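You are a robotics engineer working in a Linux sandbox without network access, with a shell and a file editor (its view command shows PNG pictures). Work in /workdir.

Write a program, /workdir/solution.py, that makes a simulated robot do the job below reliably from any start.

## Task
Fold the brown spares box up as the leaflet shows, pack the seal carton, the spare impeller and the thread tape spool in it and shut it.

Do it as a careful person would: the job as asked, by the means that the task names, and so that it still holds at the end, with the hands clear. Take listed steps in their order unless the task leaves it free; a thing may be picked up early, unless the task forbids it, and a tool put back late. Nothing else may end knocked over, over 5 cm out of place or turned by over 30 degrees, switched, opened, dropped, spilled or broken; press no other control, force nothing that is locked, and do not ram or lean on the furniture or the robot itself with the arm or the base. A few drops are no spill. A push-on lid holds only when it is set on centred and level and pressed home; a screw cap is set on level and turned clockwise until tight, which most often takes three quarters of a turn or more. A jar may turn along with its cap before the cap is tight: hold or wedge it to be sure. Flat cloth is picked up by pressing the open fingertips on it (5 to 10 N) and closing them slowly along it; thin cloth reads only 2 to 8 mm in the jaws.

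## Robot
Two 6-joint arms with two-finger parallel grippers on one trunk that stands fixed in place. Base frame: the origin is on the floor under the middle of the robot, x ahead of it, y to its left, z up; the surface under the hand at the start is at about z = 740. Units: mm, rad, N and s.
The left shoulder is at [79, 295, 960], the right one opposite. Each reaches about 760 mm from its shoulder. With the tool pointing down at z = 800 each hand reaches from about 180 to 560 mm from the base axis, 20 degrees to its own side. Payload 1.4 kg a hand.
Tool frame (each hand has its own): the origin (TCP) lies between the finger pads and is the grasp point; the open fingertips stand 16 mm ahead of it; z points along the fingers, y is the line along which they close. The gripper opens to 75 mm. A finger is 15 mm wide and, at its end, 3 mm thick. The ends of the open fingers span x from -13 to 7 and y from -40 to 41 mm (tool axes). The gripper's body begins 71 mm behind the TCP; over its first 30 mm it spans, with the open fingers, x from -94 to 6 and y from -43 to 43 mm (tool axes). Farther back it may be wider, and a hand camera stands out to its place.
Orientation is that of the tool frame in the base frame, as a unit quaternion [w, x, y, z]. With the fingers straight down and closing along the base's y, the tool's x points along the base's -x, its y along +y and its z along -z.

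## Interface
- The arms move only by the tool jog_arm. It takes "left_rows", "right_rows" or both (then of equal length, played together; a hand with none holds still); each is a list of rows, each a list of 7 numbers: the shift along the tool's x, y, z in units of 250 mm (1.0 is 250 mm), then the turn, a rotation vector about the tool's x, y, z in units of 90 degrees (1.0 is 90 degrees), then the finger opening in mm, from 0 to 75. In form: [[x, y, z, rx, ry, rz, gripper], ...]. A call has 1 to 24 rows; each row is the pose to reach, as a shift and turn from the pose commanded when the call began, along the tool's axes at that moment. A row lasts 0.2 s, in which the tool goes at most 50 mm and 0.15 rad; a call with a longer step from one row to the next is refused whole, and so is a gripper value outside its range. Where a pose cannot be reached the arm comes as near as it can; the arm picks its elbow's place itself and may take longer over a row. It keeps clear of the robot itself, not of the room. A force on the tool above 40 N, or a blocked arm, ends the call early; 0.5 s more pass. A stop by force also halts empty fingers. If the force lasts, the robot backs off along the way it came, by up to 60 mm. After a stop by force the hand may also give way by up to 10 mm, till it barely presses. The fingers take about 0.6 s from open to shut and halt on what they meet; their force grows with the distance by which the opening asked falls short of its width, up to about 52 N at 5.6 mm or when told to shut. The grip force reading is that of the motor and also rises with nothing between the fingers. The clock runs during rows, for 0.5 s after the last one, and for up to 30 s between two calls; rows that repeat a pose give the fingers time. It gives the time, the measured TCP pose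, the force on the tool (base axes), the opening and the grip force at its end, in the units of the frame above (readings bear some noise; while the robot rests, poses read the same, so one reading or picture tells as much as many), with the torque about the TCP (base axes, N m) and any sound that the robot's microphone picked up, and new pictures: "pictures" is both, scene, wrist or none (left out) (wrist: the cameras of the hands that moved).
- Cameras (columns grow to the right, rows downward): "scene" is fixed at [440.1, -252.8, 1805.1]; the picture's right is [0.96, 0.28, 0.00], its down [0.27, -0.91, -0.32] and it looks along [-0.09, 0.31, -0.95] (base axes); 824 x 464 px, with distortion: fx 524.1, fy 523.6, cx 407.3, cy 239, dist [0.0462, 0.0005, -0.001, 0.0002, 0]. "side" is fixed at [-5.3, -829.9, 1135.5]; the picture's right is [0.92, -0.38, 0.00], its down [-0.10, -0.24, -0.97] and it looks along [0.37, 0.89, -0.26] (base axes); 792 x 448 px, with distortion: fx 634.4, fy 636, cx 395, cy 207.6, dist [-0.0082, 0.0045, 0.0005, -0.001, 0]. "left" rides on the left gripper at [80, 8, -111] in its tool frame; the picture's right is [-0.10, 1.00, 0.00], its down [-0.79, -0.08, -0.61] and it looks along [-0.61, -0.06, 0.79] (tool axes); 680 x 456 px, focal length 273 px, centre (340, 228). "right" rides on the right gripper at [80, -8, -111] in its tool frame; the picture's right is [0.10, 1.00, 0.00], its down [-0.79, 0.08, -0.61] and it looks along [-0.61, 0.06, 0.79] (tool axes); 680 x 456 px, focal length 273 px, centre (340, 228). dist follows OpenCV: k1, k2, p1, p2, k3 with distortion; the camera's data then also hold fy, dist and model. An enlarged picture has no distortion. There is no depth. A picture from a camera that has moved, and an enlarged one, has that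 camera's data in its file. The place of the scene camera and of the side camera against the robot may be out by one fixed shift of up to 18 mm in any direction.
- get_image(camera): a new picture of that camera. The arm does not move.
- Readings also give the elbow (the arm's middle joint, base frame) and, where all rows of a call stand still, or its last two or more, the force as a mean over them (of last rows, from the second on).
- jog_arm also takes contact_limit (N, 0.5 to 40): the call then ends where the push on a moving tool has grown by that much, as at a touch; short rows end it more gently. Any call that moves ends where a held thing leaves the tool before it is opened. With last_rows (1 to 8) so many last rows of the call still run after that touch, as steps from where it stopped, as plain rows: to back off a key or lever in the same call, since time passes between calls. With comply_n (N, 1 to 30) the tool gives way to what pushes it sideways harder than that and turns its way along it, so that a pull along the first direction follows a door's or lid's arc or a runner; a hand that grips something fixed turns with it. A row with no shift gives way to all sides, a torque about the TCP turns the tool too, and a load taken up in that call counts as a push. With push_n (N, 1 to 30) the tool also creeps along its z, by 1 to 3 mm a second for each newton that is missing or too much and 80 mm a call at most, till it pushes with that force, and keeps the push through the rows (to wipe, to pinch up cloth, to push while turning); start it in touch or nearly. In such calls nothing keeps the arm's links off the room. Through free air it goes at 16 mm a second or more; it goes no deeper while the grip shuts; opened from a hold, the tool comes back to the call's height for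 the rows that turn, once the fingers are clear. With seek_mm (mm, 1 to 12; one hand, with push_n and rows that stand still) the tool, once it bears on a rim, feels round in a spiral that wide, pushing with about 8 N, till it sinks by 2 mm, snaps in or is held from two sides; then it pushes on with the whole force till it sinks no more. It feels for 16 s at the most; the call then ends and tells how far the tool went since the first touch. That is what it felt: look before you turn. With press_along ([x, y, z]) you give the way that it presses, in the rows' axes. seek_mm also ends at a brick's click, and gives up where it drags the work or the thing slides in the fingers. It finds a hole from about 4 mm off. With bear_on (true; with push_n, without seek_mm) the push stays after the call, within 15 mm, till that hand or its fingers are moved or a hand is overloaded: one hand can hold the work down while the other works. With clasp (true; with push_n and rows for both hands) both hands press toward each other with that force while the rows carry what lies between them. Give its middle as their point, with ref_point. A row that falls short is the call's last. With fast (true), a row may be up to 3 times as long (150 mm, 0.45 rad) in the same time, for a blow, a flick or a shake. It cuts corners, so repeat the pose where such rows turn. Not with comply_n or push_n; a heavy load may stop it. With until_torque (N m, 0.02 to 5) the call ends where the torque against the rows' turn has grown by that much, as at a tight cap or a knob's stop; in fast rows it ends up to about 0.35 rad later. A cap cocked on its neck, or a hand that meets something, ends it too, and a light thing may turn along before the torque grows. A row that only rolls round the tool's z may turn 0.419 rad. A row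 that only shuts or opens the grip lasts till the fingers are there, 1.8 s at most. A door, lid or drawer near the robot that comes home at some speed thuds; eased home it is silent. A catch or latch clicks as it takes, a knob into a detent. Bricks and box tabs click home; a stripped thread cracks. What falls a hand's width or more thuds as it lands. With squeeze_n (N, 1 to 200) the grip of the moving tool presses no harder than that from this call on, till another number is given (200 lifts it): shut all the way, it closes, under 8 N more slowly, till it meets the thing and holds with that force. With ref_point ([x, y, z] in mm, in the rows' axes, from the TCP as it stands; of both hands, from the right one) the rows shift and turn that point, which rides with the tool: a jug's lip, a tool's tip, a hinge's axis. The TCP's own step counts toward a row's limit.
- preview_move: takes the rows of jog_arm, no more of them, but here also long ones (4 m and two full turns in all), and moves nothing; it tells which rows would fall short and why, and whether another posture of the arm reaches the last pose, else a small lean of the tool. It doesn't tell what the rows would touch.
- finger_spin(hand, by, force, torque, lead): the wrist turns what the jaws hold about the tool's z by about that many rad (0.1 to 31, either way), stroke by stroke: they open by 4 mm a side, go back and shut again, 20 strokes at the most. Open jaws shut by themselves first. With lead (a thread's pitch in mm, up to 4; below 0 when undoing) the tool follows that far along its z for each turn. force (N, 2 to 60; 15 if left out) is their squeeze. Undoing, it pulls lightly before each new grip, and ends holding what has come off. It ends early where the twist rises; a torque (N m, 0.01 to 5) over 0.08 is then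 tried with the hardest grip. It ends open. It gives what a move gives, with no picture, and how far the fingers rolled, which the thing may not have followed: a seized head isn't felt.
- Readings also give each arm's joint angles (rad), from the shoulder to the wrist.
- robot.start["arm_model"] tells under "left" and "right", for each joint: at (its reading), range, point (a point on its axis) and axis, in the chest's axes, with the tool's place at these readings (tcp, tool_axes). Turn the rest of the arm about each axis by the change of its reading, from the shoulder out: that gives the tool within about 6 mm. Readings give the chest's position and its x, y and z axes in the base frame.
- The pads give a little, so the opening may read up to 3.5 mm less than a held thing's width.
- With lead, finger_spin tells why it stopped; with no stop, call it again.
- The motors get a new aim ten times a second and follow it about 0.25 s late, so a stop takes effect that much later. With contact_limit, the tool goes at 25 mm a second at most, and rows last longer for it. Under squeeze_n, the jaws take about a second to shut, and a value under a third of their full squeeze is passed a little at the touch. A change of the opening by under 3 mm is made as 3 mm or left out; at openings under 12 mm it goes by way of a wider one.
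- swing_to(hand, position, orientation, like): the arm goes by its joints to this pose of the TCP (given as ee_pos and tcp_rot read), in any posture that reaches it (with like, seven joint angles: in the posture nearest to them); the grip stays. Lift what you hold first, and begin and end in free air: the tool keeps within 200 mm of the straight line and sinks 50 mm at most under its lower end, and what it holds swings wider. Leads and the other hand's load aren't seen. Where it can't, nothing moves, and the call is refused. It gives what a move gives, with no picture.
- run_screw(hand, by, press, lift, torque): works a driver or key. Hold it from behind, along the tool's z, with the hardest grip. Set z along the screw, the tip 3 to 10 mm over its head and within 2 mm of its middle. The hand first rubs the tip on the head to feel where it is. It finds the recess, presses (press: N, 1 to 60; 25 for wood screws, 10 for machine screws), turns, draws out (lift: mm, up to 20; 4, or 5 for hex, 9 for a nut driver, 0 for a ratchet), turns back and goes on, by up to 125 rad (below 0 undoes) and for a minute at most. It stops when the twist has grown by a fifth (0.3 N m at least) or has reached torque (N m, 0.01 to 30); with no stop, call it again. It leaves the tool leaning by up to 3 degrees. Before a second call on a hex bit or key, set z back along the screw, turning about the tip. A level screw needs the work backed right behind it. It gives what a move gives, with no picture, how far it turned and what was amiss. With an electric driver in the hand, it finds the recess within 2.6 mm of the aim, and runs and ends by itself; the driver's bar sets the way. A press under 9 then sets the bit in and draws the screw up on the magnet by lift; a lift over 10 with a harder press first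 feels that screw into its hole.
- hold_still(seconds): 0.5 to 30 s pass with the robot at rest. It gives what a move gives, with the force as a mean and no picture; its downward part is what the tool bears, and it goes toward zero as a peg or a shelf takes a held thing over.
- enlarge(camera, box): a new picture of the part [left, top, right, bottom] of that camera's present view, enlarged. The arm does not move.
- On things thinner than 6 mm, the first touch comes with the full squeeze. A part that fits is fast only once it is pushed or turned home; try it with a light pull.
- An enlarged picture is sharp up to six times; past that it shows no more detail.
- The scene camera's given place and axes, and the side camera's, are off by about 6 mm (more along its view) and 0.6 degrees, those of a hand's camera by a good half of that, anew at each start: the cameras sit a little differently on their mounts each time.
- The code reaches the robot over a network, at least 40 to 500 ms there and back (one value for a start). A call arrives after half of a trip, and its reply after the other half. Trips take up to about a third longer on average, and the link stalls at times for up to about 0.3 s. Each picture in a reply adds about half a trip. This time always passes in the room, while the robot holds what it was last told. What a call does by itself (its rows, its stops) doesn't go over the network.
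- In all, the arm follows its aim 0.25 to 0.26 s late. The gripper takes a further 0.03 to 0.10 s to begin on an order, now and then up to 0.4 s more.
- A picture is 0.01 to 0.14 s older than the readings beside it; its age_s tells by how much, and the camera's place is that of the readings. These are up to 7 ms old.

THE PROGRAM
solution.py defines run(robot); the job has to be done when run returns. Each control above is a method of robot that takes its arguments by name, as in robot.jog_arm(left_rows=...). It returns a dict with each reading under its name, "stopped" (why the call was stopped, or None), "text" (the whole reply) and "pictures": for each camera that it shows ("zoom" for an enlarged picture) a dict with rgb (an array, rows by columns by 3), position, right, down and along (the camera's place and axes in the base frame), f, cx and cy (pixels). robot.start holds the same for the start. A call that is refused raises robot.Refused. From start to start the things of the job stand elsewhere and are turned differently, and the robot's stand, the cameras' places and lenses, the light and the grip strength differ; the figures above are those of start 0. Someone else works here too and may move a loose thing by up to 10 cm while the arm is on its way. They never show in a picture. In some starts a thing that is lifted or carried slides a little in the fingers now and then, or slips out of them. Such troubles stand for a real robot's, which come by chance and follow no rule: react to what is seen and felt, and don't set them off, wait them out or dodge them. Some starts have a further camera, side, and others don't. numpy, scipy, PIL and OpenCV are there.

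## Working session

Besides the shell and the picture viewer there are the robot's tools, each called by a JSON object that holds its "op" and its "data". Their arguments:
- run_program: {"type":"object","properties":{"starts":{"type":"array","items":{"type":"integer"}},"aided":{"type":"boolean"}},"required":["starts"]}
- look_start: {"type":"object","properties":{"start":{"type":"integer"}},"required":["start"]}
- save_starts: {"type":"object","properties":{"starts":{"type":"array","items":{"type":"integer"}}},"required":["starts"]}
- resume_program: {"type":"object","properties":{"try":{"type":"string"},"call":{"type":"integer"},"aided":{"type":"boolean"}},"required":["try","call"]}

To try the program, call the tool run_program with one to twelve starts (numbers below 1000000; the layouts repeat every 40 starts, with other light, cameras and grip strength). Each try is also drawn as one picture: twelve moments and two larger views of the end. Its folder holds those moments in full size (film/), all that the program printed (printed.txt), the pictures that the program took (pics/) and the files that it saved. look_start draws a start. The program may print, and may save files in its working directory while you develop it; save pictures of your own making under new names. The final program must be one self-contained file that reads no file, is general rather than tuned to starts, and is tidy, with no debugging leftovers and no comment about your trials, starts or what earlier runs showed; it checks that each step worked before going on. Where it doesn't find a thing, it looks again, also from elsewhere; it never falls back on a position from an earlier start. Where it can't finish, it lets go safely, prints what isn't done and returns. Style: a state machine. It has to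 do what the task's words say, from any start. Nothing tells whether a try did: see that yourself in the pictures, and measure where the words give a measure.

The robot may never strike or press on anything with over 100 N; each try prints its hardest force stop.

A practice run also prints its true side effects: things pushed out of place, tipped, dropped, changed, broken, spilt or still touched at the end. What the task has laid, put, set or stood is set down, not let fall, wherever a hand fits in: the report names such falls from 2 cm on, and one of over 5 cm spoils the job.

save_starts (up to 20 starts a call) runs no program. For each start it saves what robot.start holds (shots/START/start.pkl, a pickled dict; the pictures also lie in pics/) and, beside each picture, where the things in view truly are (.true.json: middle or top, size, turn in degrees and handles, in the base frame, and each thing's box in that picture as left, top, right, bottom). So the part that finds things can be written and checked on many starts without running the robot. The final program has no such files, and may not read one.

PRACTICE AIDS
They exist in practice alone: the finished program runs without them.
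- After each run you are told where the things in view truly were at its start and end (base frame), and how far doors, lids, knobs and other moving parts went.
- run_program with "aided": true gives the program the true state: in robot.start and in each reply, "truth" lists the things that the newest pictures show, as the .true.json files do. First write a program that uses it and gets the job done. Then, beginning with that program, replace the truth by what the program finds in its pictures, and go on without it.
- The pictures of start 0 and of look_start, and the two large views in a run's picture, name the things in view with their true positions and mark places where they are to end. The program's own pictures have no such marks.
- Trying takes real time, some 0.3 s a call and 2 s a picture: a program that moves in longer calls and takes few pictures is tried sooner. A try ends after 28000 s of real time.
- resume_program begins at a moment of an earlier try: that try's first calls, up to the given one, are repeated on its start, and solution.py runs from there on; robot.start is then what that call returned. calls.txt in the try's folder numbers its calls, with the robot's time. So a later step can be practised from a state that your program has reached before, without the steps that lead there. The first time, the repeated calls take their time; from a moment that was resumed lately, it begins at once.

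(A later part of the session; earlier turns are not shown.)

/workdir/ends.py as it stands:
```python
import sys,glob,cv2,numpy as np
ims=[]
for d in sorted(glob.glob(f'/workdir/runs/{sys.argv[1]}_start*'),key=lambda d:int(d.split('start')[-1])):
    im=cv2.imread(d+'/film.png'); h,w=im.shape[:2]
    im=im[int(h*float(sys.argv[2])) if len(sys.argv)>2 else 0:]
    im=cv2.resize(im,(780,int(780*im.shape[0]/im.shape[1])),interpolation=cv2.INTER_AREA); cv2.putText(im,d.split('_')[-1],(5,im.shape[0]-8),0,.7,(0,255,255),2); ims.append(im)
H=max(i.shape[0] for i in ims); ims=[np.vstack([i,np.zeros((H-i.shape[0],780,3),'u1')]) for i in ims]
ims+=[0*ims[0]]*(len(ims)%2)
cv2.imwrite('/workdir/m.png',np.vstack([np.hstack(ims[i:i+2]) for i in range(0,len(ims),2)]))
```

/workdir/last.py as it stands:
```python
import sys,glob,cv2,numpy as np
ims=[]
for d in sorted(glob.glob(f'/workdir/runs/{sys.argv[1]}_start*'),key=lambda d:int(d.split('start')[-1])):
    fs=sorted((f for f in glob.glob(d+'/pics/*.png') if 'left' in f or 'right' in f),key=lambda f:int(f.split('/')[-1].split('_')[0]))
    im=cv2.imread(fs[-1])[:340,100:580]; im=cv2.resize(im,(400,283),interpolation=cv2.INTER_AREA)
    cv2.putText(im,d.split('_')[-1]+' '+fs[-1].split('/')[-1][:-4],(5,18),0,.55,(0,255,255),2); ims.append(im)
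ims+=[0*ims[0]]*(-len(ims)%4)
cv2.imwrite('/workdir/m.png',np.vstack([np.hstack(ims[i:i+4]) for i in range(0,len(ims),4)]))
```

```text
truly, at the end (base frame, mm): brown spares box middle [396.0, -5.0, 741.0], turned -19.0 degrees; seal carton middle [347.0, -1.0, 755.0], turned 71.0 degrees; brown spares box inside top [396.0, -4.0, 743.0], turned -19.0 degrees; spare impeller middle [401.0, 15.0, 754.0], turned -62.0 degrees; thread tape spool middle [431.0, -31.0, 752.0], turned -63.0 degrees; brown spares box left back ear middle [362.0, 73.0, 769.0], turned to 89.5 degrees (shut 90.0, open 0.0)
truly, parts that move: brown spares box left back ear turns from 90 (shut) to 0 (open) degrees: 0 at the start, -20.1 to 147.7 on the way, 89.5 at the end; brown spares box left side turns from 90 (shut) to 0 (open) degrees: -0 at the start, -0 to 145.1 on the way, 89.7 at the end; brown spares box left lid wing turns from 90 (shut) to 0 (open) degrees: 0 at the start, 0 to 148.1 on the way, 88.2 at the end; brown spares box back wall turns from 90 (shut) to 0 (open) degrees: -0 at the start, -0.8 to 90.5 on the way, 87.8 at the end; brown spares box left front ear turns from 90 (shut) to 0 (open) degrees: -0 at the start, -19.8 to 147.5 on the way, 89.6 at the end; brown spares box lid turns from 90 (shut) to 0 (open) degrees: -0 at the start, -3.3 to 93.9 on the way, 93.9 at the end; brown spares box front wall turns from 90 (shut) to 0 (open) degrees: -0 at the start, -2.9 to 90.5 on the way, 89.6 at the end; brown spares box lid flap turns from 90 (shut) to 0 (open) degrees: -0 at the start, -0 to 121.2 on the way, 85.9 at the end
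While packing the parts: the seal carton has been moved.
The box is folded, packed and shut.

start 384: the program ran to its end; ended at 1917 s after 695 calls; force stops 0; side effects: none; picture: runs/131_start384/film.png
truly, at the start (base frame, mm): brown spares box middle [374.0, 235.0, 741.0], turned -156.0 degrees; seal carton middle [261.0, 5.0, 752.0], turned 48.0 degrees; brown spares box inside top [374.0, 233.0, 743.0], turned -156.0 degrees; spare impeller middle [258.0, -147.0, 751.0], turned -9.0 degrees; thread tape spool middle [493.0, -110.0, 749.0], turned 67.0 degrees; brown spares box right lid wing middle [354.0, 23.0, 741.0], turned to 0.0 degrees (shut 90.0, open 0.0); brown spares box right back ear middle [306.0, 104.0, 741.0], turned to 0.0 degrees (shut 90.0, open 0.0); brown spares box right side middle [269.0, 189.0, 741.0], turned to -0.0 degrees (shut 90.0, open 0.0); brown spares box right front ear middle [232.0, 274.0, 741.0], turned to -0.0 degrees (shut 90.0, open 0.0); brown spares box front wall middle [336.0, 321.0, 741.0], turned to -0.0 degrees (shut 90.0, open 0.0); brown spares box wall top middle [324.0, 349.0, 741.0], turned to -0.0 degrees (shut 90.0, open 0.0); brown spares box lid flap middle [481.0, -11.0, 741.0], turned to -0.0 degrees (shut 90.0, open 0.0); brown spares box lid middle [447.0, 67.0, 741.0], turned to -0.0 degrees (shut 90.0, open 0.0); brown spares box inner wall middle [312.0, 377.0, 741.0], turned to -0.0 degrees (shut 90.0, open 0.0); brown spares box back wall middle [411.0, 148.0, 741.0], turned to -0.0 degrees (shut 90.0, open 0.0); brown spares box left side middle [478.0, 280.0, 741.0], turned to -0.0 degrees (shut 90.0, open 0.0)
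truly, at the end (base frame, mm): brown spares box middle [399.0, 15.0, 741.0], turned -162.0 degrees; seal carton middle [448.0, 43.0, 755.0], turned -71.0 degrees; brown spares box inside top [400.0, 14.0, 743.0], turned -162.0 degrees; spare impeller middle [413.0, -11.0, 754.0], turned 22.0 degrees; thread tape spool middle [355.0, 13.0, 752.0], turned 172.0 degrees; brown spares box wall top middle [380.0, 76.0, 797.0], turned to 79.2 degrees (shut 90.0, open 0.0)
truly, parts that move: brown spares box right lid wing turns from 90 (shut) to 0 (open) degrees: 0 at the start, 0 to 148.4 on the way, 88.2 at the end; brown spares box right back ear turns from 90 (shut) to 0 (open) degrees: 0 at the start, -25.6 to 148 on the way, 89.5 at the end; brown spares box right side turns from 90 (shut) to 0 (open) degrees: -0 at the start, -0 to 147.1 on the way, 89.7 at the end; brown spares box right front ear turns from 90 (shut) to 0 (open) degrees: -0 at the start, -25.3 to 147.9 on the way, 89.6 at the end; brown spares box front wall turns from 90 (shut) to 0 (open) degrees: -0 at the start, -1.4 to 90.4 on the way, 89.6 at the end; brown spares box wall top turns from 90 (shut) to 0 (open) degrees: -0 at the start, -1.1 to 97.6 on the way, 79.2 at the end; brown spares box lid flap turns from 90 (shut) to 0 (open) degrees: -0 at the start, -0 to 121.6 on the way, 85.9 at the end; brown spares box lid turns from 90 (shut) to 0 (open) degrees: -0 at the start, -2 to 94 on the way, 94 at the end
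While folding the wings and the flap: the right hand falls short of where it was sent.
The box is folded, packed and shut.

start 424: the program ran to its end; ended at 1647 s after 640 calls; force stops 0; side effects: none; picture: runs/131_start424/film.png
truly, at the start (base frame, mm): brown spares box middle [374.0, 235.0, 741.0], turned -156.0 degrees; seal carton middle [261.0, 5.0, 752.0], turned 48.0 degrees; brown spares box inside top [374.0, 233.0, 743.0], turned -156.0 degrees; spare impeller middle [258.0, -147.0, 751.0], turned -9.0 degrees; thread tape spool middle [493.0, -110.0, 749.0], turned 67.0 degrees; brown spares box right lid wing middle [354.0, 23.0, 741.0], turned to 0.0 degrees (shut 90.0, open 0.0); brown spares box right side middle [269.0, 189.0, 741.0], turned to -0.0 degrees (shut 90.0, open 0.0); brown spares box right front ear middle [232.0, 274.0, 741.0], turned to -0.0 degrees (shut 90.0, open 0.0); brown spares box front wall middle [336.0, 321.0, 741.0], turned to -0.0 degrees (shut 90.0, open 0.0); brown spares box lid flap middle [481.0, -11.0, 741.0], turned to -0.0 degrees (shut 90.0, open 0.0); brown spares box wall top middle [324.0, 349.0, 741.0], turned to -0.0 degrees (shut 90.0, open 0.0); brown spares box right back ear middle [306.0, 104.0, 741.0], turned to 0.0 degrees (shut 90.0, open 0.0); brown spares box lid middle [447.0, 67.0, 741.0], turned to -0.0 degrees (shut 90.0, open 0.0); brown spares box inner wall middle [312.0, 377.0, 741.0], turned to -0.0 degrees (shut 90.0, open 0.0); brown spares box back wall middle [411.0, 148.0, 741.0], turned to -0.0 degrees (shut 90.0, open 0.0); brown spares box left side middle [478.0, 280.0, 741.0], turned to -0.0 degrees (shut 90.0, open 0.0)
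truly, at the end (base frame, mm): brown spares box middle [395.0, 24.0, 741.0], turned -30.0 degrees; seal carton middle [345.0, 42.0, 755.0], turned 57.0 degrees; brown spares box inside top [395.0, 26.0, 743.0], turned -30.0 degrees; spare impeller middle [407.0, 54.0, 754.0], turned -178.0 degrees; thread tape spool middle [426.0, -10.0, 752.0], turned 93.0 degrees; brown spares box left back ear middle [377.0, 108.0, 769.0], turned to 89.5 degrees (shut 90.0, open 0.0); brown spares box left lid wing middle [326.0, 70.0, 773.0], turned to 88.6 degrees (shut 90.0, open 0.0); brown spares box left side middle [320.0, 68.0, 769.0], turned to 89.7 degrees (shut 90.0, open 0.0)
truly, parts that move: brown spares box right lid wing turns from 90 (shut) to 0 (open) degrees: 0 at the start, 0 to 150 on the way, 89.2 at the end; brown spares box right side turns from 90 (shut) to 0 (open) degrees: -0 at the start, -0 to 147.4 on the way, 88.7 at the end; brown spares box right front ear turns from 90 (shut) to 0 (open) degrees: -0 at the start, -26.5 to 148.2 on the way, 89.6 at the end; brown spares box front wall turns from 90 (shut) to 0 (open) degrees: -0 at the start, -1.9 to 90.5 on the way, 89.6 at the end; brown spares box lid flap turns from 90 (shut) to 0 (open) degrees: -0 at the start, -0 to 117.6 on the way, 85 at the end; brown spares box wall top turns from 90 (shut) to 0 (open) degrees: -0 at the start, -1.9 to 97.7 on the way, 79.2 at the end; brown spares box right back ear turns from 90 (shut) to 0 (open) degrees: 0 at the start, -26.8 to 148.1 on the way, 90 at the end; brown spares box lid turns from 90 (shut) to 0 (open) degrees: -0 at the start, -2.8 to 94.8 on the way, 94.8 at the end
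The box is folded, packed and shut.
```

```bash
cd /workdir && cmp solution.py cand_131.py && echo same; python last.py 131 && cp m.png m1.png && python ends.py 131 .62
```

```text
same
```

View /workdir/m.png

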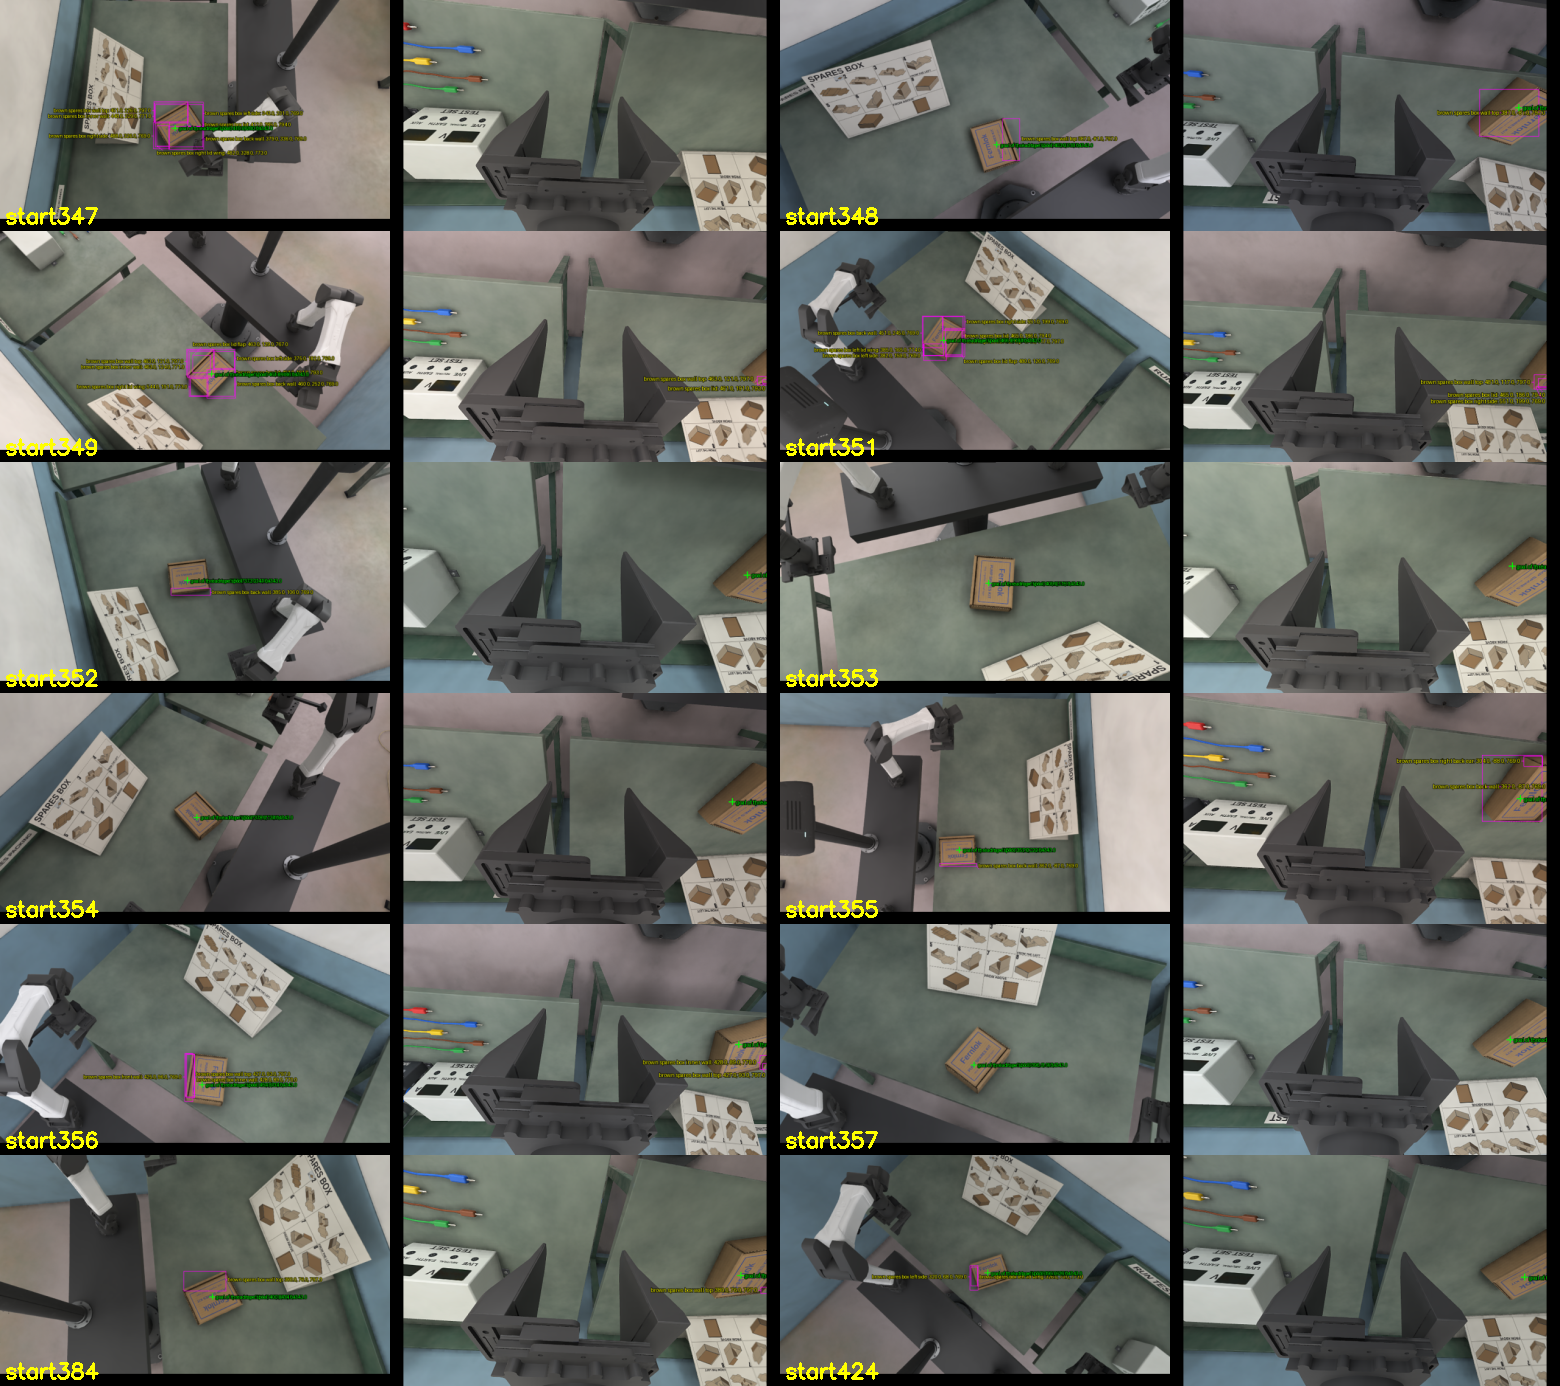

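View /workdir/m1.png

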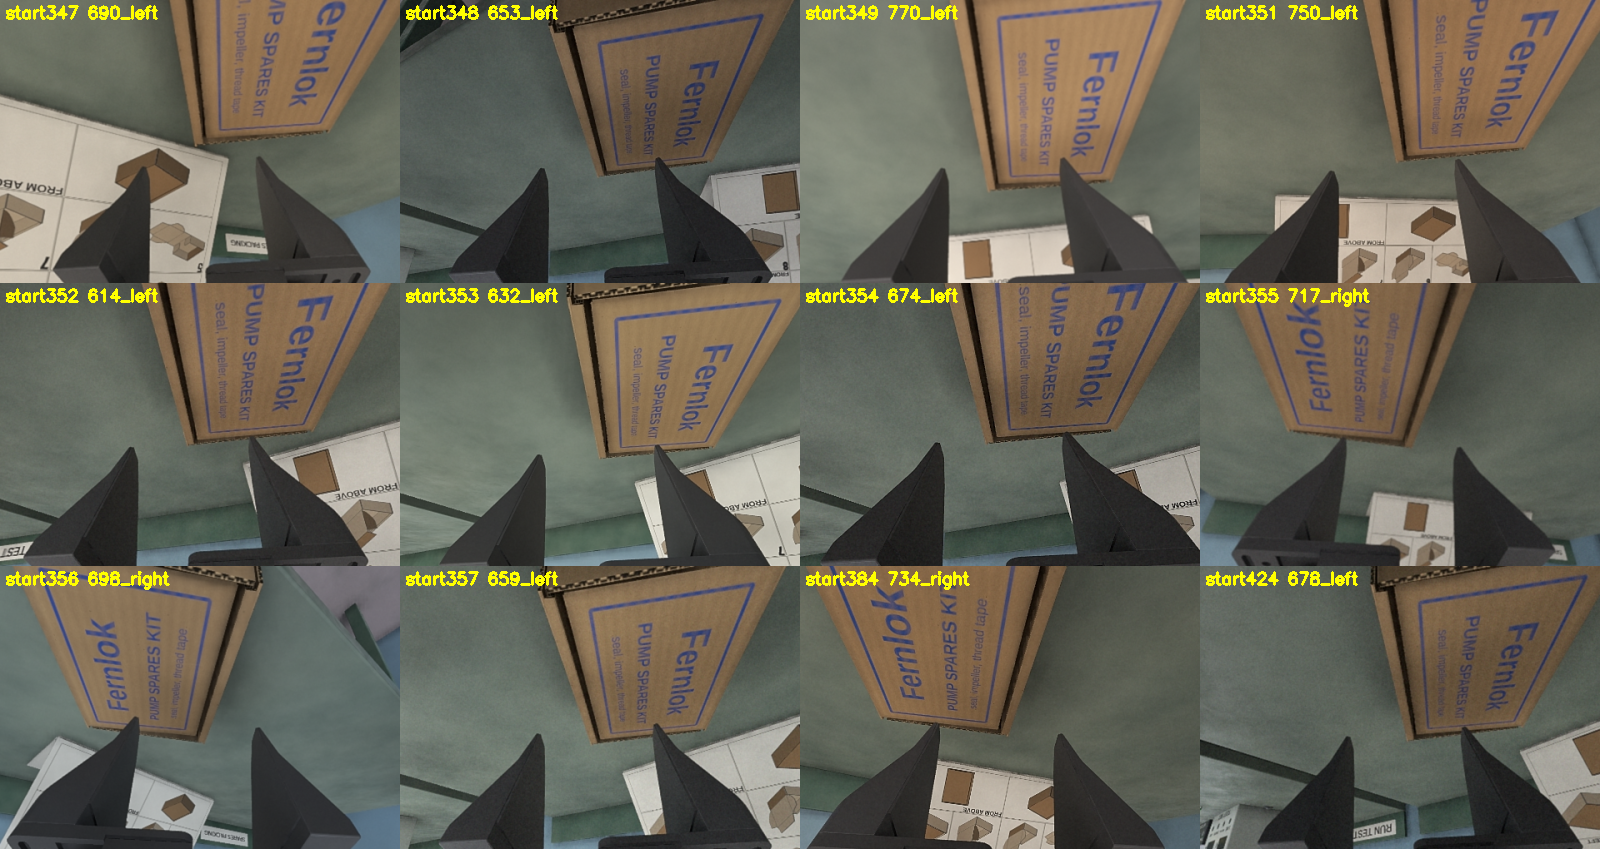

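```bash
cd /workdir && cmp solution.py cand_131.py && echo same && wc -l solution.py && python -m py_compile solution.py && echo compiled && grep -n -i -E "truth|open\(|imwrite|\.save|pickle|start [0-9]+|run [0-9]+|trial|debug|TODO" solution.py | head -20
```

```text
same
2848 solution.py
compiled
```

{"op": "run_program", "data": {"starts": [358,359,369,370,371,372,373,374,375,376,377,378], "aided": false}}

```text
start 358: the program ran to its end; ended at 1734 s after 703 calls; force stops 0; side effects: none; picture: runs/132_start358/film.png
truly, at the start (base frame, mm): brown spares box middle [458.0, 189.0, 741.0], turned 173.0 degrees; seal carton middle [455.0, -198.0, 752.0], turned -165.0 degrees; brown spares box inside top [458.0, 187.0, 743.0], turned 173.0 degrees; spare impeller middle [343.0, -190.0, 751.0], turned -73.0 degrees; thread tape spool middle [672.0, -174.0, 749.0], turned 162.0 degrees; brown spares box right back ear middle [333.0, 112.0, 741.0], turned to 0.0 degrees (shut 90.0, open 0.0); brown spares box right lid wing middle [333.0, 17.0, 741.0], turned to 0.0 degrees (shut 90.0, open 0.0); brown spares box right side middle [345.0, 203.0, 741.0], turned to -0.0 degrees (shut 90.0, open 0.0); brown spares box lid flap middle [424.0, -76.0, 741.0], turned to -0.0 degrees (shut 90.0, open 0.0); brown spares box back wall middle [446.0, 95.0, 741.0], turned to -0.0 degrees (shut 90.0, open 0.0); brown spares box lid middle [435.0, 7.0, 741.0], turned to -0.0 degrees (shut 90.0, open 0.0); brown spares box right front ear middle [357.0, 295.0, 741.0], turned to -0.0 degrees (shut 90.0, open 0.0); brown spares box front wall middle [470.0, 283.0, 741.0], turned to -0.0 degrees (shut 90.0, open 0.0); brown spares box left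 back ear middle [560.0, 83.0, 741.0], turned to 0.0 degrees (shut 90.0, open 0.0); brown spares box left lid wing middle [536.0, -9.0, 741.0], turned to 0.0 degrees (shut 90.0, open 0.0); brown spares box wall top middle [474.0, 313.0, 741.0], turned to -0.0 degrees (shut 90.0, open 0.0)
truly, at the end (base frame, mm): brown spares box middle [430.0, -182.0, 741.0], turned 165.0 degrees; seal carton middle [484.0, -188.0, 755.0], turned -106.0 degrees; brown spares box inside top [430.0, -184.0, 743.0], turned 165.0 degrees; spare impeller middle [431.0, -212.0, 754.0], turned -2.0 degrees; thread tape spool middle [396.0, -159.0, 752.0], turned -109.0 degrees; brown spares box right back ear middle [358.0, -228.0, 769.0], turned to 89.5 degrees (shut 90.0, open 0.0); brown spares box back wall middle [412.0, -247.0, 769.0], turned to 87.8 degrees (shut 90.0, open 0.0); brown spares box left back ear middle [469.0, -258.0, 769.0], turned to 89.5 degrees (shut 90.0, open 0.0); brown spares box lid middle [429.0, -189.0, 794.0], turned to 94.5 degrees (shut 90.0, open 0.0); brown spares box right lid wing middle [350.0, -165.0, 773.0], turned to 88.4 degrees (shut 90.0, open 0.0); brown spares box right side middle [347.0, -159.0, 769.0], turned to 89.7 degrees (shut 90.0, open 0.0); brown spares box left lid wing middle [509.0, -209.0, 773.0], turned to 88.7 degrees (shut 90.0, open 0.0); brown spares box left side middle [514.0, -205.0, 769.0], turned to 89.7 degrees (shut 90.0, open 0.0); brown spares box wall top middle [447.0, -121.0, 797.0], turned to 79.2 degrees (shut 90.0, open 0.0); brown spares box right front ear middle [392.0, -106.0, 769.0], turned to 89.6 degrees (shut 90.0, open 0.0); brown spares box lid flap middle [445.0, -129.0, 769.0], turned to 85.4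 degrees (shut 90.0, open 0.0)
truly, parts that move: brown spares box right back ear turns from 90 (shut) to 0 (open) degrees: 0 at the start, -21.5 to 147.7 on the way, 89.5 at the end; brown spares box right lid wing turns from 90 (shut) to 0 (open) degrees: 0 at the start, 0 to 148.6 on the way, 88.4 at the end; brown spares box right side turns from 90 (shut) to 0 (open) degrees: -0 at the start, -0 to 145.6 on the way, 89.7 at the end; brown spares box lid flap turns from 90 (shut) to 0 (open) degrees: -0 at the start, -0 to 122.8 on the way, 85.4 at the end; brown spares box back wall turns from 90 (shut) to 0 (open) degrees: -0 at the start, -3.5 to 90.4 on the way, 87.8 at the end; brown spares box lid turns from 90 (shut) to 0 (open) degrees: -0 at the start, -2.4 to 94.5 on the way, 94.5 at the end; brown spares box right front ear turns from 90 (shut) to 0 (open) degrees: -0 at the start, -21.3 to 147.4 on the way, 89.6 at the end; brown spares box front wall turns from 90 (shut) to 0 (open) degrees: -0 at the start, -1.1 to 90.5 on the way, 89.6 at the end
While packing the parts: the spare impeller is not where it was.
The box is folded, packed and shut.

start 359: the program ran to its end; ended at 1741 s after 648 calls; force stops 0; side effects: none; picture: runs/132_start359/film.png
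truly, at the start (base frame, mm): brown spares box middle [456.0, 173.0, 741.0], turned 8.0 degrees; seal carton middle [354.0, -123.0, 752.0], turned 108.0 degrees; brown spares box inside top [456.0, 175.0, 743.0], turned 8.0 degrees; spare impeller middle [515.0, -71.0, 751.0], turned 11.0 degrees; thread tape spool middle [687.0, -180.0, 749.0], turned 145.0 degrees; brown spares box left side middle [343.0, 157.0, 741.0], turned to -0.0 degrees (shut 90.0, open 0.0); brown spares box left back ear middle [330.0, 248.0, 741.0], turned to 0.0 degrees (shut 90.0, open 0.0); brown spares box left front ear middle [356.0, 65.0, 741.0], turned to -0.0 degrees (shut 90.0, open 0.0); brown spares box back wall middle [442.0, 267.0, 741.0], turned to -0.0 degrees (shut 90.0, open 0.0); brown spares box front wall middle [469.0, 80.0, 741.0], turned to -0.0 degrees (shut 90.0, open 0.0); brown spares box wall top middle [474.0, 49.0, 741.0], turned to -0.0 degrees (shut 90.0, open 0.0); brown spares box left lid wing middle [328.0, 343.0, 741.0], turned to 0.0 degrees (shut 90.0, open 0.0); brown spares box lid middle [429.0, 355.0, 741.0], turned to -0.0 degrees (shut 90.0, open 0.0); brown spares box inner wall middle [478.0, 19.0, 741.0], turned to -0.0 degrees (shut 90.0, open 0.0); brown spares box right side middle [569.0, 190.0, 741.0], turned to -0.0 degrees (shut 90.0, open 0.0); brown spares box right back ear middle [555.0, 281.0, 741.0], turned to 0.0 degrees (shut 90.0, open 0.0)
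truly, at the end (base frame, mm): brown spares box middle [468.0, 276.0, 741.0], turned 16.0 degrees; seal carton middle [421.0, 251.0, 755.0], turned -73.0 degrees; brown spares box inside top [467.0, 278.0, 743.0], turned 16.0 degrees; spare impeller middle [461.0, 297.0, 754.0], turned -121.0 degrees; thread tape spool middle [514.0, 276.0, 752.0], turned -103.0 degrees; brown spares box left back ear middle [395.0, 321.0, 769.0], turned to 89.5 degrees (shut 90.0, open 0.0); brown spares box back wall middle [449.0, 341.0, 769.0], turned to 87.9 degrees (shut 90.0, open 0.0); brown spares box left lid wing middle [387.0, 258.0, 773.0], turned to 88.7 degrees (shut 90.0, open 0.0); brown spares box left side middle [384.0, 252.0, 769.0], turned to 89.8 degrees (shut 90.0, open 0.0); brown spares box lid middle [466.0, 283.0, 793.0], turned to 95.2 degrees (shut 90.0, open 0.0); brown spares box right back ear middle [505.0, 353.0, 769.0], turned to 89.5 degrees (shut 90.0, open 0.0); brown spares box left front ear middle [430.0, 199.0, 769.0], turned to 89.6 degrees (shut 90.0, open 0.0); brown spares box wall top middle [485.0, 215.0, 797.0], turned to 80.1 degrees (shut 90.0, open 0.0); brown spares box right lid wing middle [545.0, 304.0, 773.0], turned to 89.0 degrees (shut 90.0, open 0.0); brown spares box lid flap middle [483.0, 223.0, 767.0], turned to 84.6 degrees (shut 90.0, open 0.0); brown spares box inner wall middle [484.0, 219.0, 771.0], turned to 99.1 degrees (shut 90.0, open 0.0)
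truly, parts that move: brown spares box left side turns from 90 (shut) to 0 (open) degrees: -0 at the start, -0 to 145.6 on the way, 89.8 at the end; brown spares box left back ear turns from 90 (shut) to 0 (open) degrees: 0 at the start, -21.4 to 147.9 on the way, 89.5 at the end; brown spares box left front ear turns from 90 (shut) to 0 (open) degrees: -0 at the start, -21.2 to 148.4 on the way, 89.6 at the end; brown spares box back wall turns from 90 (shut) to 0 (open) degrees: -0 at the start, -2.4 to 90.4 on the way, 87.9 at the end; brown spares box front wall turns from 90 (shut) to 0 (open) degrees: -0 at the start, -2.3 to 90.5 on the way, 89.6 at the end; brown spares box wall top turns from 90 (shut) to 0 (open) degrees: -0 at the start, -1.2 to 97.8 on the way, 80.1 at the end; brown spares box left lid wing turns from 90 (shut) to 0 (open) degrees: 0 at the start, 0 to 149.2 on the way, 88.7 at the end; brown spares box lid turns from 90 (shut) to 0 (open) degrees: -0 at the start, -2.9 to 95.2 on the way, 95.2 at the end
While packing the parts: the thread tape spool has been moved.
The box is folded, packed and shut.

start 369: the program ran to its end; ended at 1638 s after 636 calls; force stops 0; side effects: none; picture: runs/132_start369/film.png
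truly, at the start (base frame, mm): brown spares box middle [478.0, -11.0, 741.0], turned -10.0 degrees; seal carton middle [544.0, -282.0, 752.0], turned 18.0 degrees; brown spares box inside top [478.0, -9.0, 743.0], turned -10.0 degrees; spare impeller middle [428.0, -281.0, 751.0], turned -50.0 degrees; thread tape spool middle [641.0, -167.0, 749.0], turned -95.0 degrees; brown spares box left side middle [366.0, 10.0, 741.0], turned to -0.0 degrees (shut 90.0, open 0.0); brown spares box left back ear middle [382.0, 101.0, 741.0], turned to 0.0 degrees (shut 90.0, open 0.0); brown spares box left front ear middle [349.0, -81.0, 741.0], turned to -0.0 degrees (shut 90.0, open 0.0); brown spares box inner wall middle [450.0, -164.0, 741.0], turned to -0.0 degrees (shut 90.0, open 0.0); brown spares box left lid wing middle [410.0, 191.0, 741.0], turned to 0.0 degrees (shut 90.0, open 0.0); brown spares box wall top middle [456.0, -134.0, 741.0], turned to -0.0 degrees (shut 90.0, open 0.0); brown spares box front wall middle [461.0, -103.0, 741.0], turned to -0.0 degrees (shut 90.0, open 0.0); brown spares box back wall middle [495.0, 82.0, 741.0], turned to -0.0 degrees (shut 90.0, open 0.0); brown spares box lid middle [511.0, 170.0, 741.0], turned to -0.0 degrees (shut 90.0, open 0.0); brown spares box right front ear middle [574.0, -122.0, 741.0], turned to -0.0 degrees (shut 90.0, open 0.0); brown spares box lid flap middle [526.0, 253.0, 741.0], turned to -0.0 degrees (shut 90.0, open 0.0)
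truly, at the end (base frame, mm): brown spares box middle [391.0, -11.0, 741.0], turned -15.0 degrees; seal carton middle [340.0, -12.0, 755.0], turned -106.0 degrees; brown spares box inside top [391.0, -9.0, 743.0], turned -15.0 degrees; spare impeller middle [397.0, 19.0, 754.0], turned -62.0 degrees; thread tape spool middle [428.0, -34.0, 752.0], turned -24.0 degrees; brown spares box left back ear middle [352.0, 65.0, 769.0], turned to 89.5 degrees (shut 90.0, open 0.0)
truly, parts that move: brown spares box left side turns from 90 (shut) to 0 (open) degrees: -0 at the start, -0 to 145.8 on the way, 89.7 at the end; brown spares box left back ear turns from 90 (shut) to 0 (open) degrees: 0 at the start, -21.9 to 148.2 on the way, 89.5 at the end; brown spares box left front ear turns from 90 (shut) to 0 (open) degrees: -0 at the start, -21.6 to 148.4 on the way, 89.6 at the end; brown spares box inner wall turns from 90 (shut) to 0 (open) degrees: -0 at the start, -0.3 to 100.1 on the way, 97.3 at the end; brown spares box left lid wing turns from 90 (shut) to 0 (open) degrees: 0 at the start, 0 to 148.3 on the way, 88.2 at the end; brown spares box wall top turns from 90 (shut) to 0 (open) degrees: -0 at the start, -1.4 to 97.7 on the way, 81.8 at the end; brown spares box front wall turns from 90 (shut) to 0 (open) degrees: -0 at the start, -1.8 to 90.5 on the way, 89.5 at the end; brown spares box back wall turns from 90 (shut) to 0 (open) degrees: -0 at the start, -1.1 to 90.5 on the way, 87.8 at the end
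The box is folded, packed and shut.

start 370: the program ran to its end; ended at 1407 s after 513 calls; force stops 0; side effects: none; picture: runs/132_start370/film.png
truly, at the start (base frame, mm): brown spares box middle [392.0, -16.0, 741.0], turned 45.0 degrees; seal carton middle [253.0, -260.0, 752.0], turned 23.0 degrees; brown spares box inside top [391.0, -15.0, 743.0], turned 45.0 degrees; spare impeller middle [469.0, -253.0, 751.0], turned -74.0 degrees; thread tape spool middle [620.0, -203.0, 749.0], turned -129.0 degrees; brown spares box left front ear middle [377.0, -162.0, 741.0], turned to -0.0 degrees (shut 90.0, open 0.0); brown spares box back wall middle [326.0, 50.0, 741.0], turned to -0.0 degrees (shut 90.0, open 0.0); brown spares box lid middle [263.0, 113.0, 741.0], turned to -0.0 degrees (shut 90.0, open 0.0); brown spares box left lid wing middle [188.0, 43.0, 741.0], turned to 0.0 degrees (shut 90.0, open 0.0); brown spares box left back ear middle [246.0, -31.0, 741.0], turned to 0.0 degrees (shut 90.0, open 0.0); brown spares box left side middle [311.0, -97.0, 741.0], turned to -0.0 degrees (shut 90.0, open 0.0); brown spares box lid flap middle [203.0, 173.0, 741.0], turned to 0.0 degrees (shut 90.0, open 0.0); brown spares box right lid wing middle [333.0, 188.0, 741.0], turned to 0.0 degrees (shut 90.0, open 0.0); brown spares box right back ear middle [407.0, 130.0, 741.0], turned to 0.0 degrees (shut 90.0, open 0.0); brown spares box front wall middle [459.0, -83.0, 741.0], turned to -0.0 degrees (shut 90.0, open 0.0); brown spares box wall top middle [481.0, -105.0, 741.0], turned to -0.0 degrees (shut 90.0, open 0.0)
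truly, at the end (base frame, mm): brown spares box middle [382.0, -4.0, 741.0], turned -15.0 degrees; seal carton middle [331.0, -2.0, 755.0], turned 73.0 degrees; brown spares box inside top [382.0, -3.0, 743.0], turned -15.0 degrees; spare impeller middle [388.0, 25.0, 754.0], turned -89.0 degrees; thread tape spool middle [422.0, -28.0, 752.0], turned -146.0 degrees; brown spares box left back ear middle [343.0, 72.0, 769.0], turned to 89.5 degrees (shut 90.0, open 0.0)
truly, parts that move: brown spares box left front ear turns from 90 (shut) to 0 (open) degrees: -0 at the start, -21.9 to 147.3 on the way, 89.6 at the end; brown spares box back wall turns from 90 (shut) to 0 (open) degrees: -0 at the start, -0.8 to 90.4 on the way, 88.7 at the end; brown spares box lid turns from 90 (shut) to 0 (open) degrees: -0 at the start, -3.2 to 94.3 on the way, 94.3 at the end; brown spares box left lid wing turns from 90 (shut) to 0 (open) degrees: 0 at the start, 0 to 148.7 on the way, 88.5 at the end; brown spares box left back ear turns from 90 (shut) to 0 (open) degrees: 0 at the start, -22.1 to 147.7 on the way, 89.5 at the end; brown spares box left side turns from 90 (shut) to 0 (open) degrees: -0 at the start, -0 to 145.8 on the way, 89.7 at the end; brown spares box lid flap turns from 90 (shut) to 0 (open) degrees: 0 at the start, 0 to 120.5 on the way, 85.6 at the end; brown spares box right lid wing turns from 90 (shut) to 0 (open) degrees: 0 at the start, 0 to 149.3 on the way, 88.1 at the end
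The box is folded, packed and shut.

start 371: the program ran to its end; ended at 1929 s after 727 calls; force stops 0; side effects: none; picture: runs/132_start371/film.png
truly, at the start (base frame, mm): brown spares box middle [313.0, 235.0, 741.0], turned -1.0 degrees; seal carton middle [301.0, -77.0, 752.0], turned -96.0 degrees; brown spares box inside top [313.0, 237.0, 743.0], turned -1.0 degrees; spare impeller middle [355.0, -182.0, 751.0], turned 112.0 degrees; thread tape spool middle [480.0, -58.0, 749.0], turned -35.0 degrees; brown spares box front wall middle [312.0, 141.0, 741.0], turned to -0.0 degrees (shut 90.0, open 0.0); brown spares box right side middle [427.0, 234.0, 741.0], turned to -0.0 degrees (shut 90.0, open 0.0); brown spares box wall top middle [312.0, 110.0, 741.0], turned to -0.0 degrees (shut 90.0, open 0.0); brown spares box right front ear middle [426.0, 142.0, 741.0], turned to -0.0 degrees (shut 90.0, open 0.0); brown spares box inner wall middle [311.0, 80.0, 741.0], turned to -0.0 degrees (shut 90.0, open 0.0); brown spares box back wall middle [314.0, 330.0, 741.0], turned to -0.0 degrees (shut 90.0, open 0.0); brown spares box left side middle [199.0, 236.0, 741.0], turned to -0.0 degrees (shut 90.0, open 0.0); brown spares box right back ear middle [428.0, 327.0, 741.0], turned to 0.0 degrees (shut 90.0, open 0.0); brown spares box left front ear middle [198.0, 144.0, 741.0], turned to -0.0 degrees (shut 90.0, open 0.0); brown spares box left back ear middle [200.0, 329.0, 741.0], turned to 0.0 degrees (shut 90.0, open 0.0); brown spares box lid middle [314.0, 419.0, 741.0], turned to -0.0 degrees (shut 90.0, open 0.0)
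truly, at the end (base frame, mm): brown spares box middle [430.0, 263.0, 741.0], turned 33.0 degrees; seal carton middle [386.0, 225.0, 763.0], turned -60.0 degrees; brown spares box inside top [429.0, 264.0, 743.0], turned 33.0 degrees; spare impeller middle [421.0, 234.0, 754.0], turned -69.0 degrees; brown spares box back wall middle [393.0, 320.0, 769.0], turned to 87.8 degrees (shut 90.0, open 0.0); brown spares box left back ear middle [347.0, 285.0, 769.0], turned to 89.5 degrees (shut 90.0, open 0.0); brown spares box right back ear middle [443.0, 347.0, 769.0], turned to 89.5 degrees (shut 90.0, open 0.0); brown spares box lid middle [426.0, 269.0, 795.0], turned to 94.0 degrees (shut 90.0, open 0.0); brown spares box left lid wing middle [358.0, 222.0, 774.0], turned to 88.1 degrees (shut 90.0, open 0.0); brown spares box left side middle [357.0, 216.0, 769.0], turned to 89.7 degrees (shut 90.0, open 0.0); brown spares box right lid wing middle [496.0, 312.0, 774.0], turned to 88.3 degrees (shut 90.0, open 0.0); brown spares box right side middle [502.0, 310.0, 769.0], turned to 89.7 degrees (shut 90.0, open 0.0); brown spares box wall top middle [464.0, 210.0, 797.0], turned to 79.5 degrees (shut 90.0, open 0.0); brown spares box lid flap middle [460.0, 217.0, 770.0], turned to 85.8 degrees (shut 90.0, open 0.0); brown spares box inner wall middle [462.0, 213.0, 771.0], turned to 99.6 degrees (shut 90.0, open 0.0); brown spares box left front ear middle [416.0, 179.0, 769.0], turned to 89.6 degrees (shut 90.0, open 0.0)
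truly, parts that move: brown spares box front wall turns from 90 (shut) to 0 (open) degrees: -0 at the start, -0.9 to 90.6 on the way, 89.6 at the end; brown spares box right side turns from 90 (shut) to 0 (open) degrees: -0 at the start, -0 to 149 on the way, 89.7 at the end; brown spares box wall top turns from 90 (shut) to 0 (open) degrees: -0 at the start, -1.6 to 97.7 on the way, 79.5 at the end; brown spares box right front ear turns from 90 (shut) to 0 (open) degrees: -0 at the start, -30.2 to 147.4 on the way, 89.6 at the end; brown spares box inner wall turns from 90 (shut) to 0 (open) degrees: -0 at the start, -0 to 110 on the way, 99.6 at the end; brown spares box back wall turns from 90 (shut) to 0 (open) degrees: -0 at the start, -0.8 to 90.4 on the way, 87.8 at the end; brown spares box left side turns from 90 (shut) to 0 (open) degrees: -0 at the start, -0 to 144.7 on the way, 89.7 at the end; brown spares box right back ear turns from 90 (shut) to 0 (open) degrees: 0 at the start, -30.7 to 148.1 on the way, 89.5 at the end
While packing the parts: the spare impeller has slipped out of the fingers.
While packing the parts: the box leaves the hand no room.
While packing the parts: the box leaves the hand no room.
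While packing the parts: the box leaves the hand no room.
The box is folded, packed and shut.

start 372: the program ran to its end; ended at 1704 s after 615 calls; force stops 0; side effects: none; picture: runs/132_start372/film.png
truly, at the start (base frame, mm): brown spares box middle [494.0, 212.0, 741.0], turned -156.0 degrees; seal carton middle [372.0, -157.0, 752.0], turned -131.0 degrees; brown spares box inside top [495.0, 210.0, 743.0], turned -156.0 degrees; spare impeller middle [493.0, -242.0, 751.0], turned 109.0 degrees; thread tape spool middle [380.0, -46.0, 749.0], turned 3.0 degrees; brown spares box right side middle [389.0, 166.0, 741.0], turned to -0.0 degrees (shut 90.0, open 0.0); brown spares box right lid wing middle [475.0, 0.0, 741.0], turned to 0.0 degrees (shut 90.0, open 0.0); brown spares box right front ear middle [353.0, 251.0, 741.0], turned to -0.0 degrees (shut 90.0, open 0.0); brown spares box right back ear middle [427.0, 81.0, 741.0], turned to 0.0 degrees (shut 90.0, open 0.0); brown spares box front wall middle [456.0, 298.0, 741.0], turned to -0.0 degrees (shut 90.0, open 0.0); brown spares box wall top middle [444.0, 326.0, 741.0], turned to -0.0 degrees (shut 90.0, open 0.0); brown spares box lid middle [567.0, 44.0, 741.0], turned to -0.0 degrees (shut 90.0, open 0.0); brown spares box back wall middle [532.0, 125.0, 741.0], turned to -0.0 degrees (shut 90.0, open 0.0); brown spares box inner wall middle [432.0, 354.0, 741.0], turned to -0.0 degrees (shut 90.0, open 0.0); brown spares box lid flap middle [601.0, -34.0, 741.0], turned to -0.0 degrees (shut 90.0, open 0.0); brown spares box left side middle [599.0, 257.0, 741.0], turned to -0.0 degrees (shut 90.0, open 0.0)
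truly, at the end (base frame, mm): brown spares box middle [381.0, 65.0, 741.0], turned -20.0 degrees; seal carton middle [331.0, 70.0, 755.0], turned -107.0 degrees; brown spares box inside top [382.0, 66.0, 743.0], turned -20.0 degrees; spare impeller middle [384.0, 84.0, 754.0], turned 177.0 degrees; thread tape spool middle [418.0, 39.0, 752.0], turned -59.0 degrees; brown spares box left back ear middle [349.0, 144.0, 769.0], turned to 89.5 degrees (shut 90.0, open 0.0); brown spares box left lid wing middle [306.0, 98.0, 773.0], turned to 88.1 degrees (shut 90.0, open 0.0); brown spares box left side middle [300.0, 95.0, 769.0], turned to 89.8 degrees (shut 90.0, open 0.0); brown spares box back wall middle [405.0, 128.0, 769.0], turned to 87.9 degrees (shut 90.0, open 0.0)
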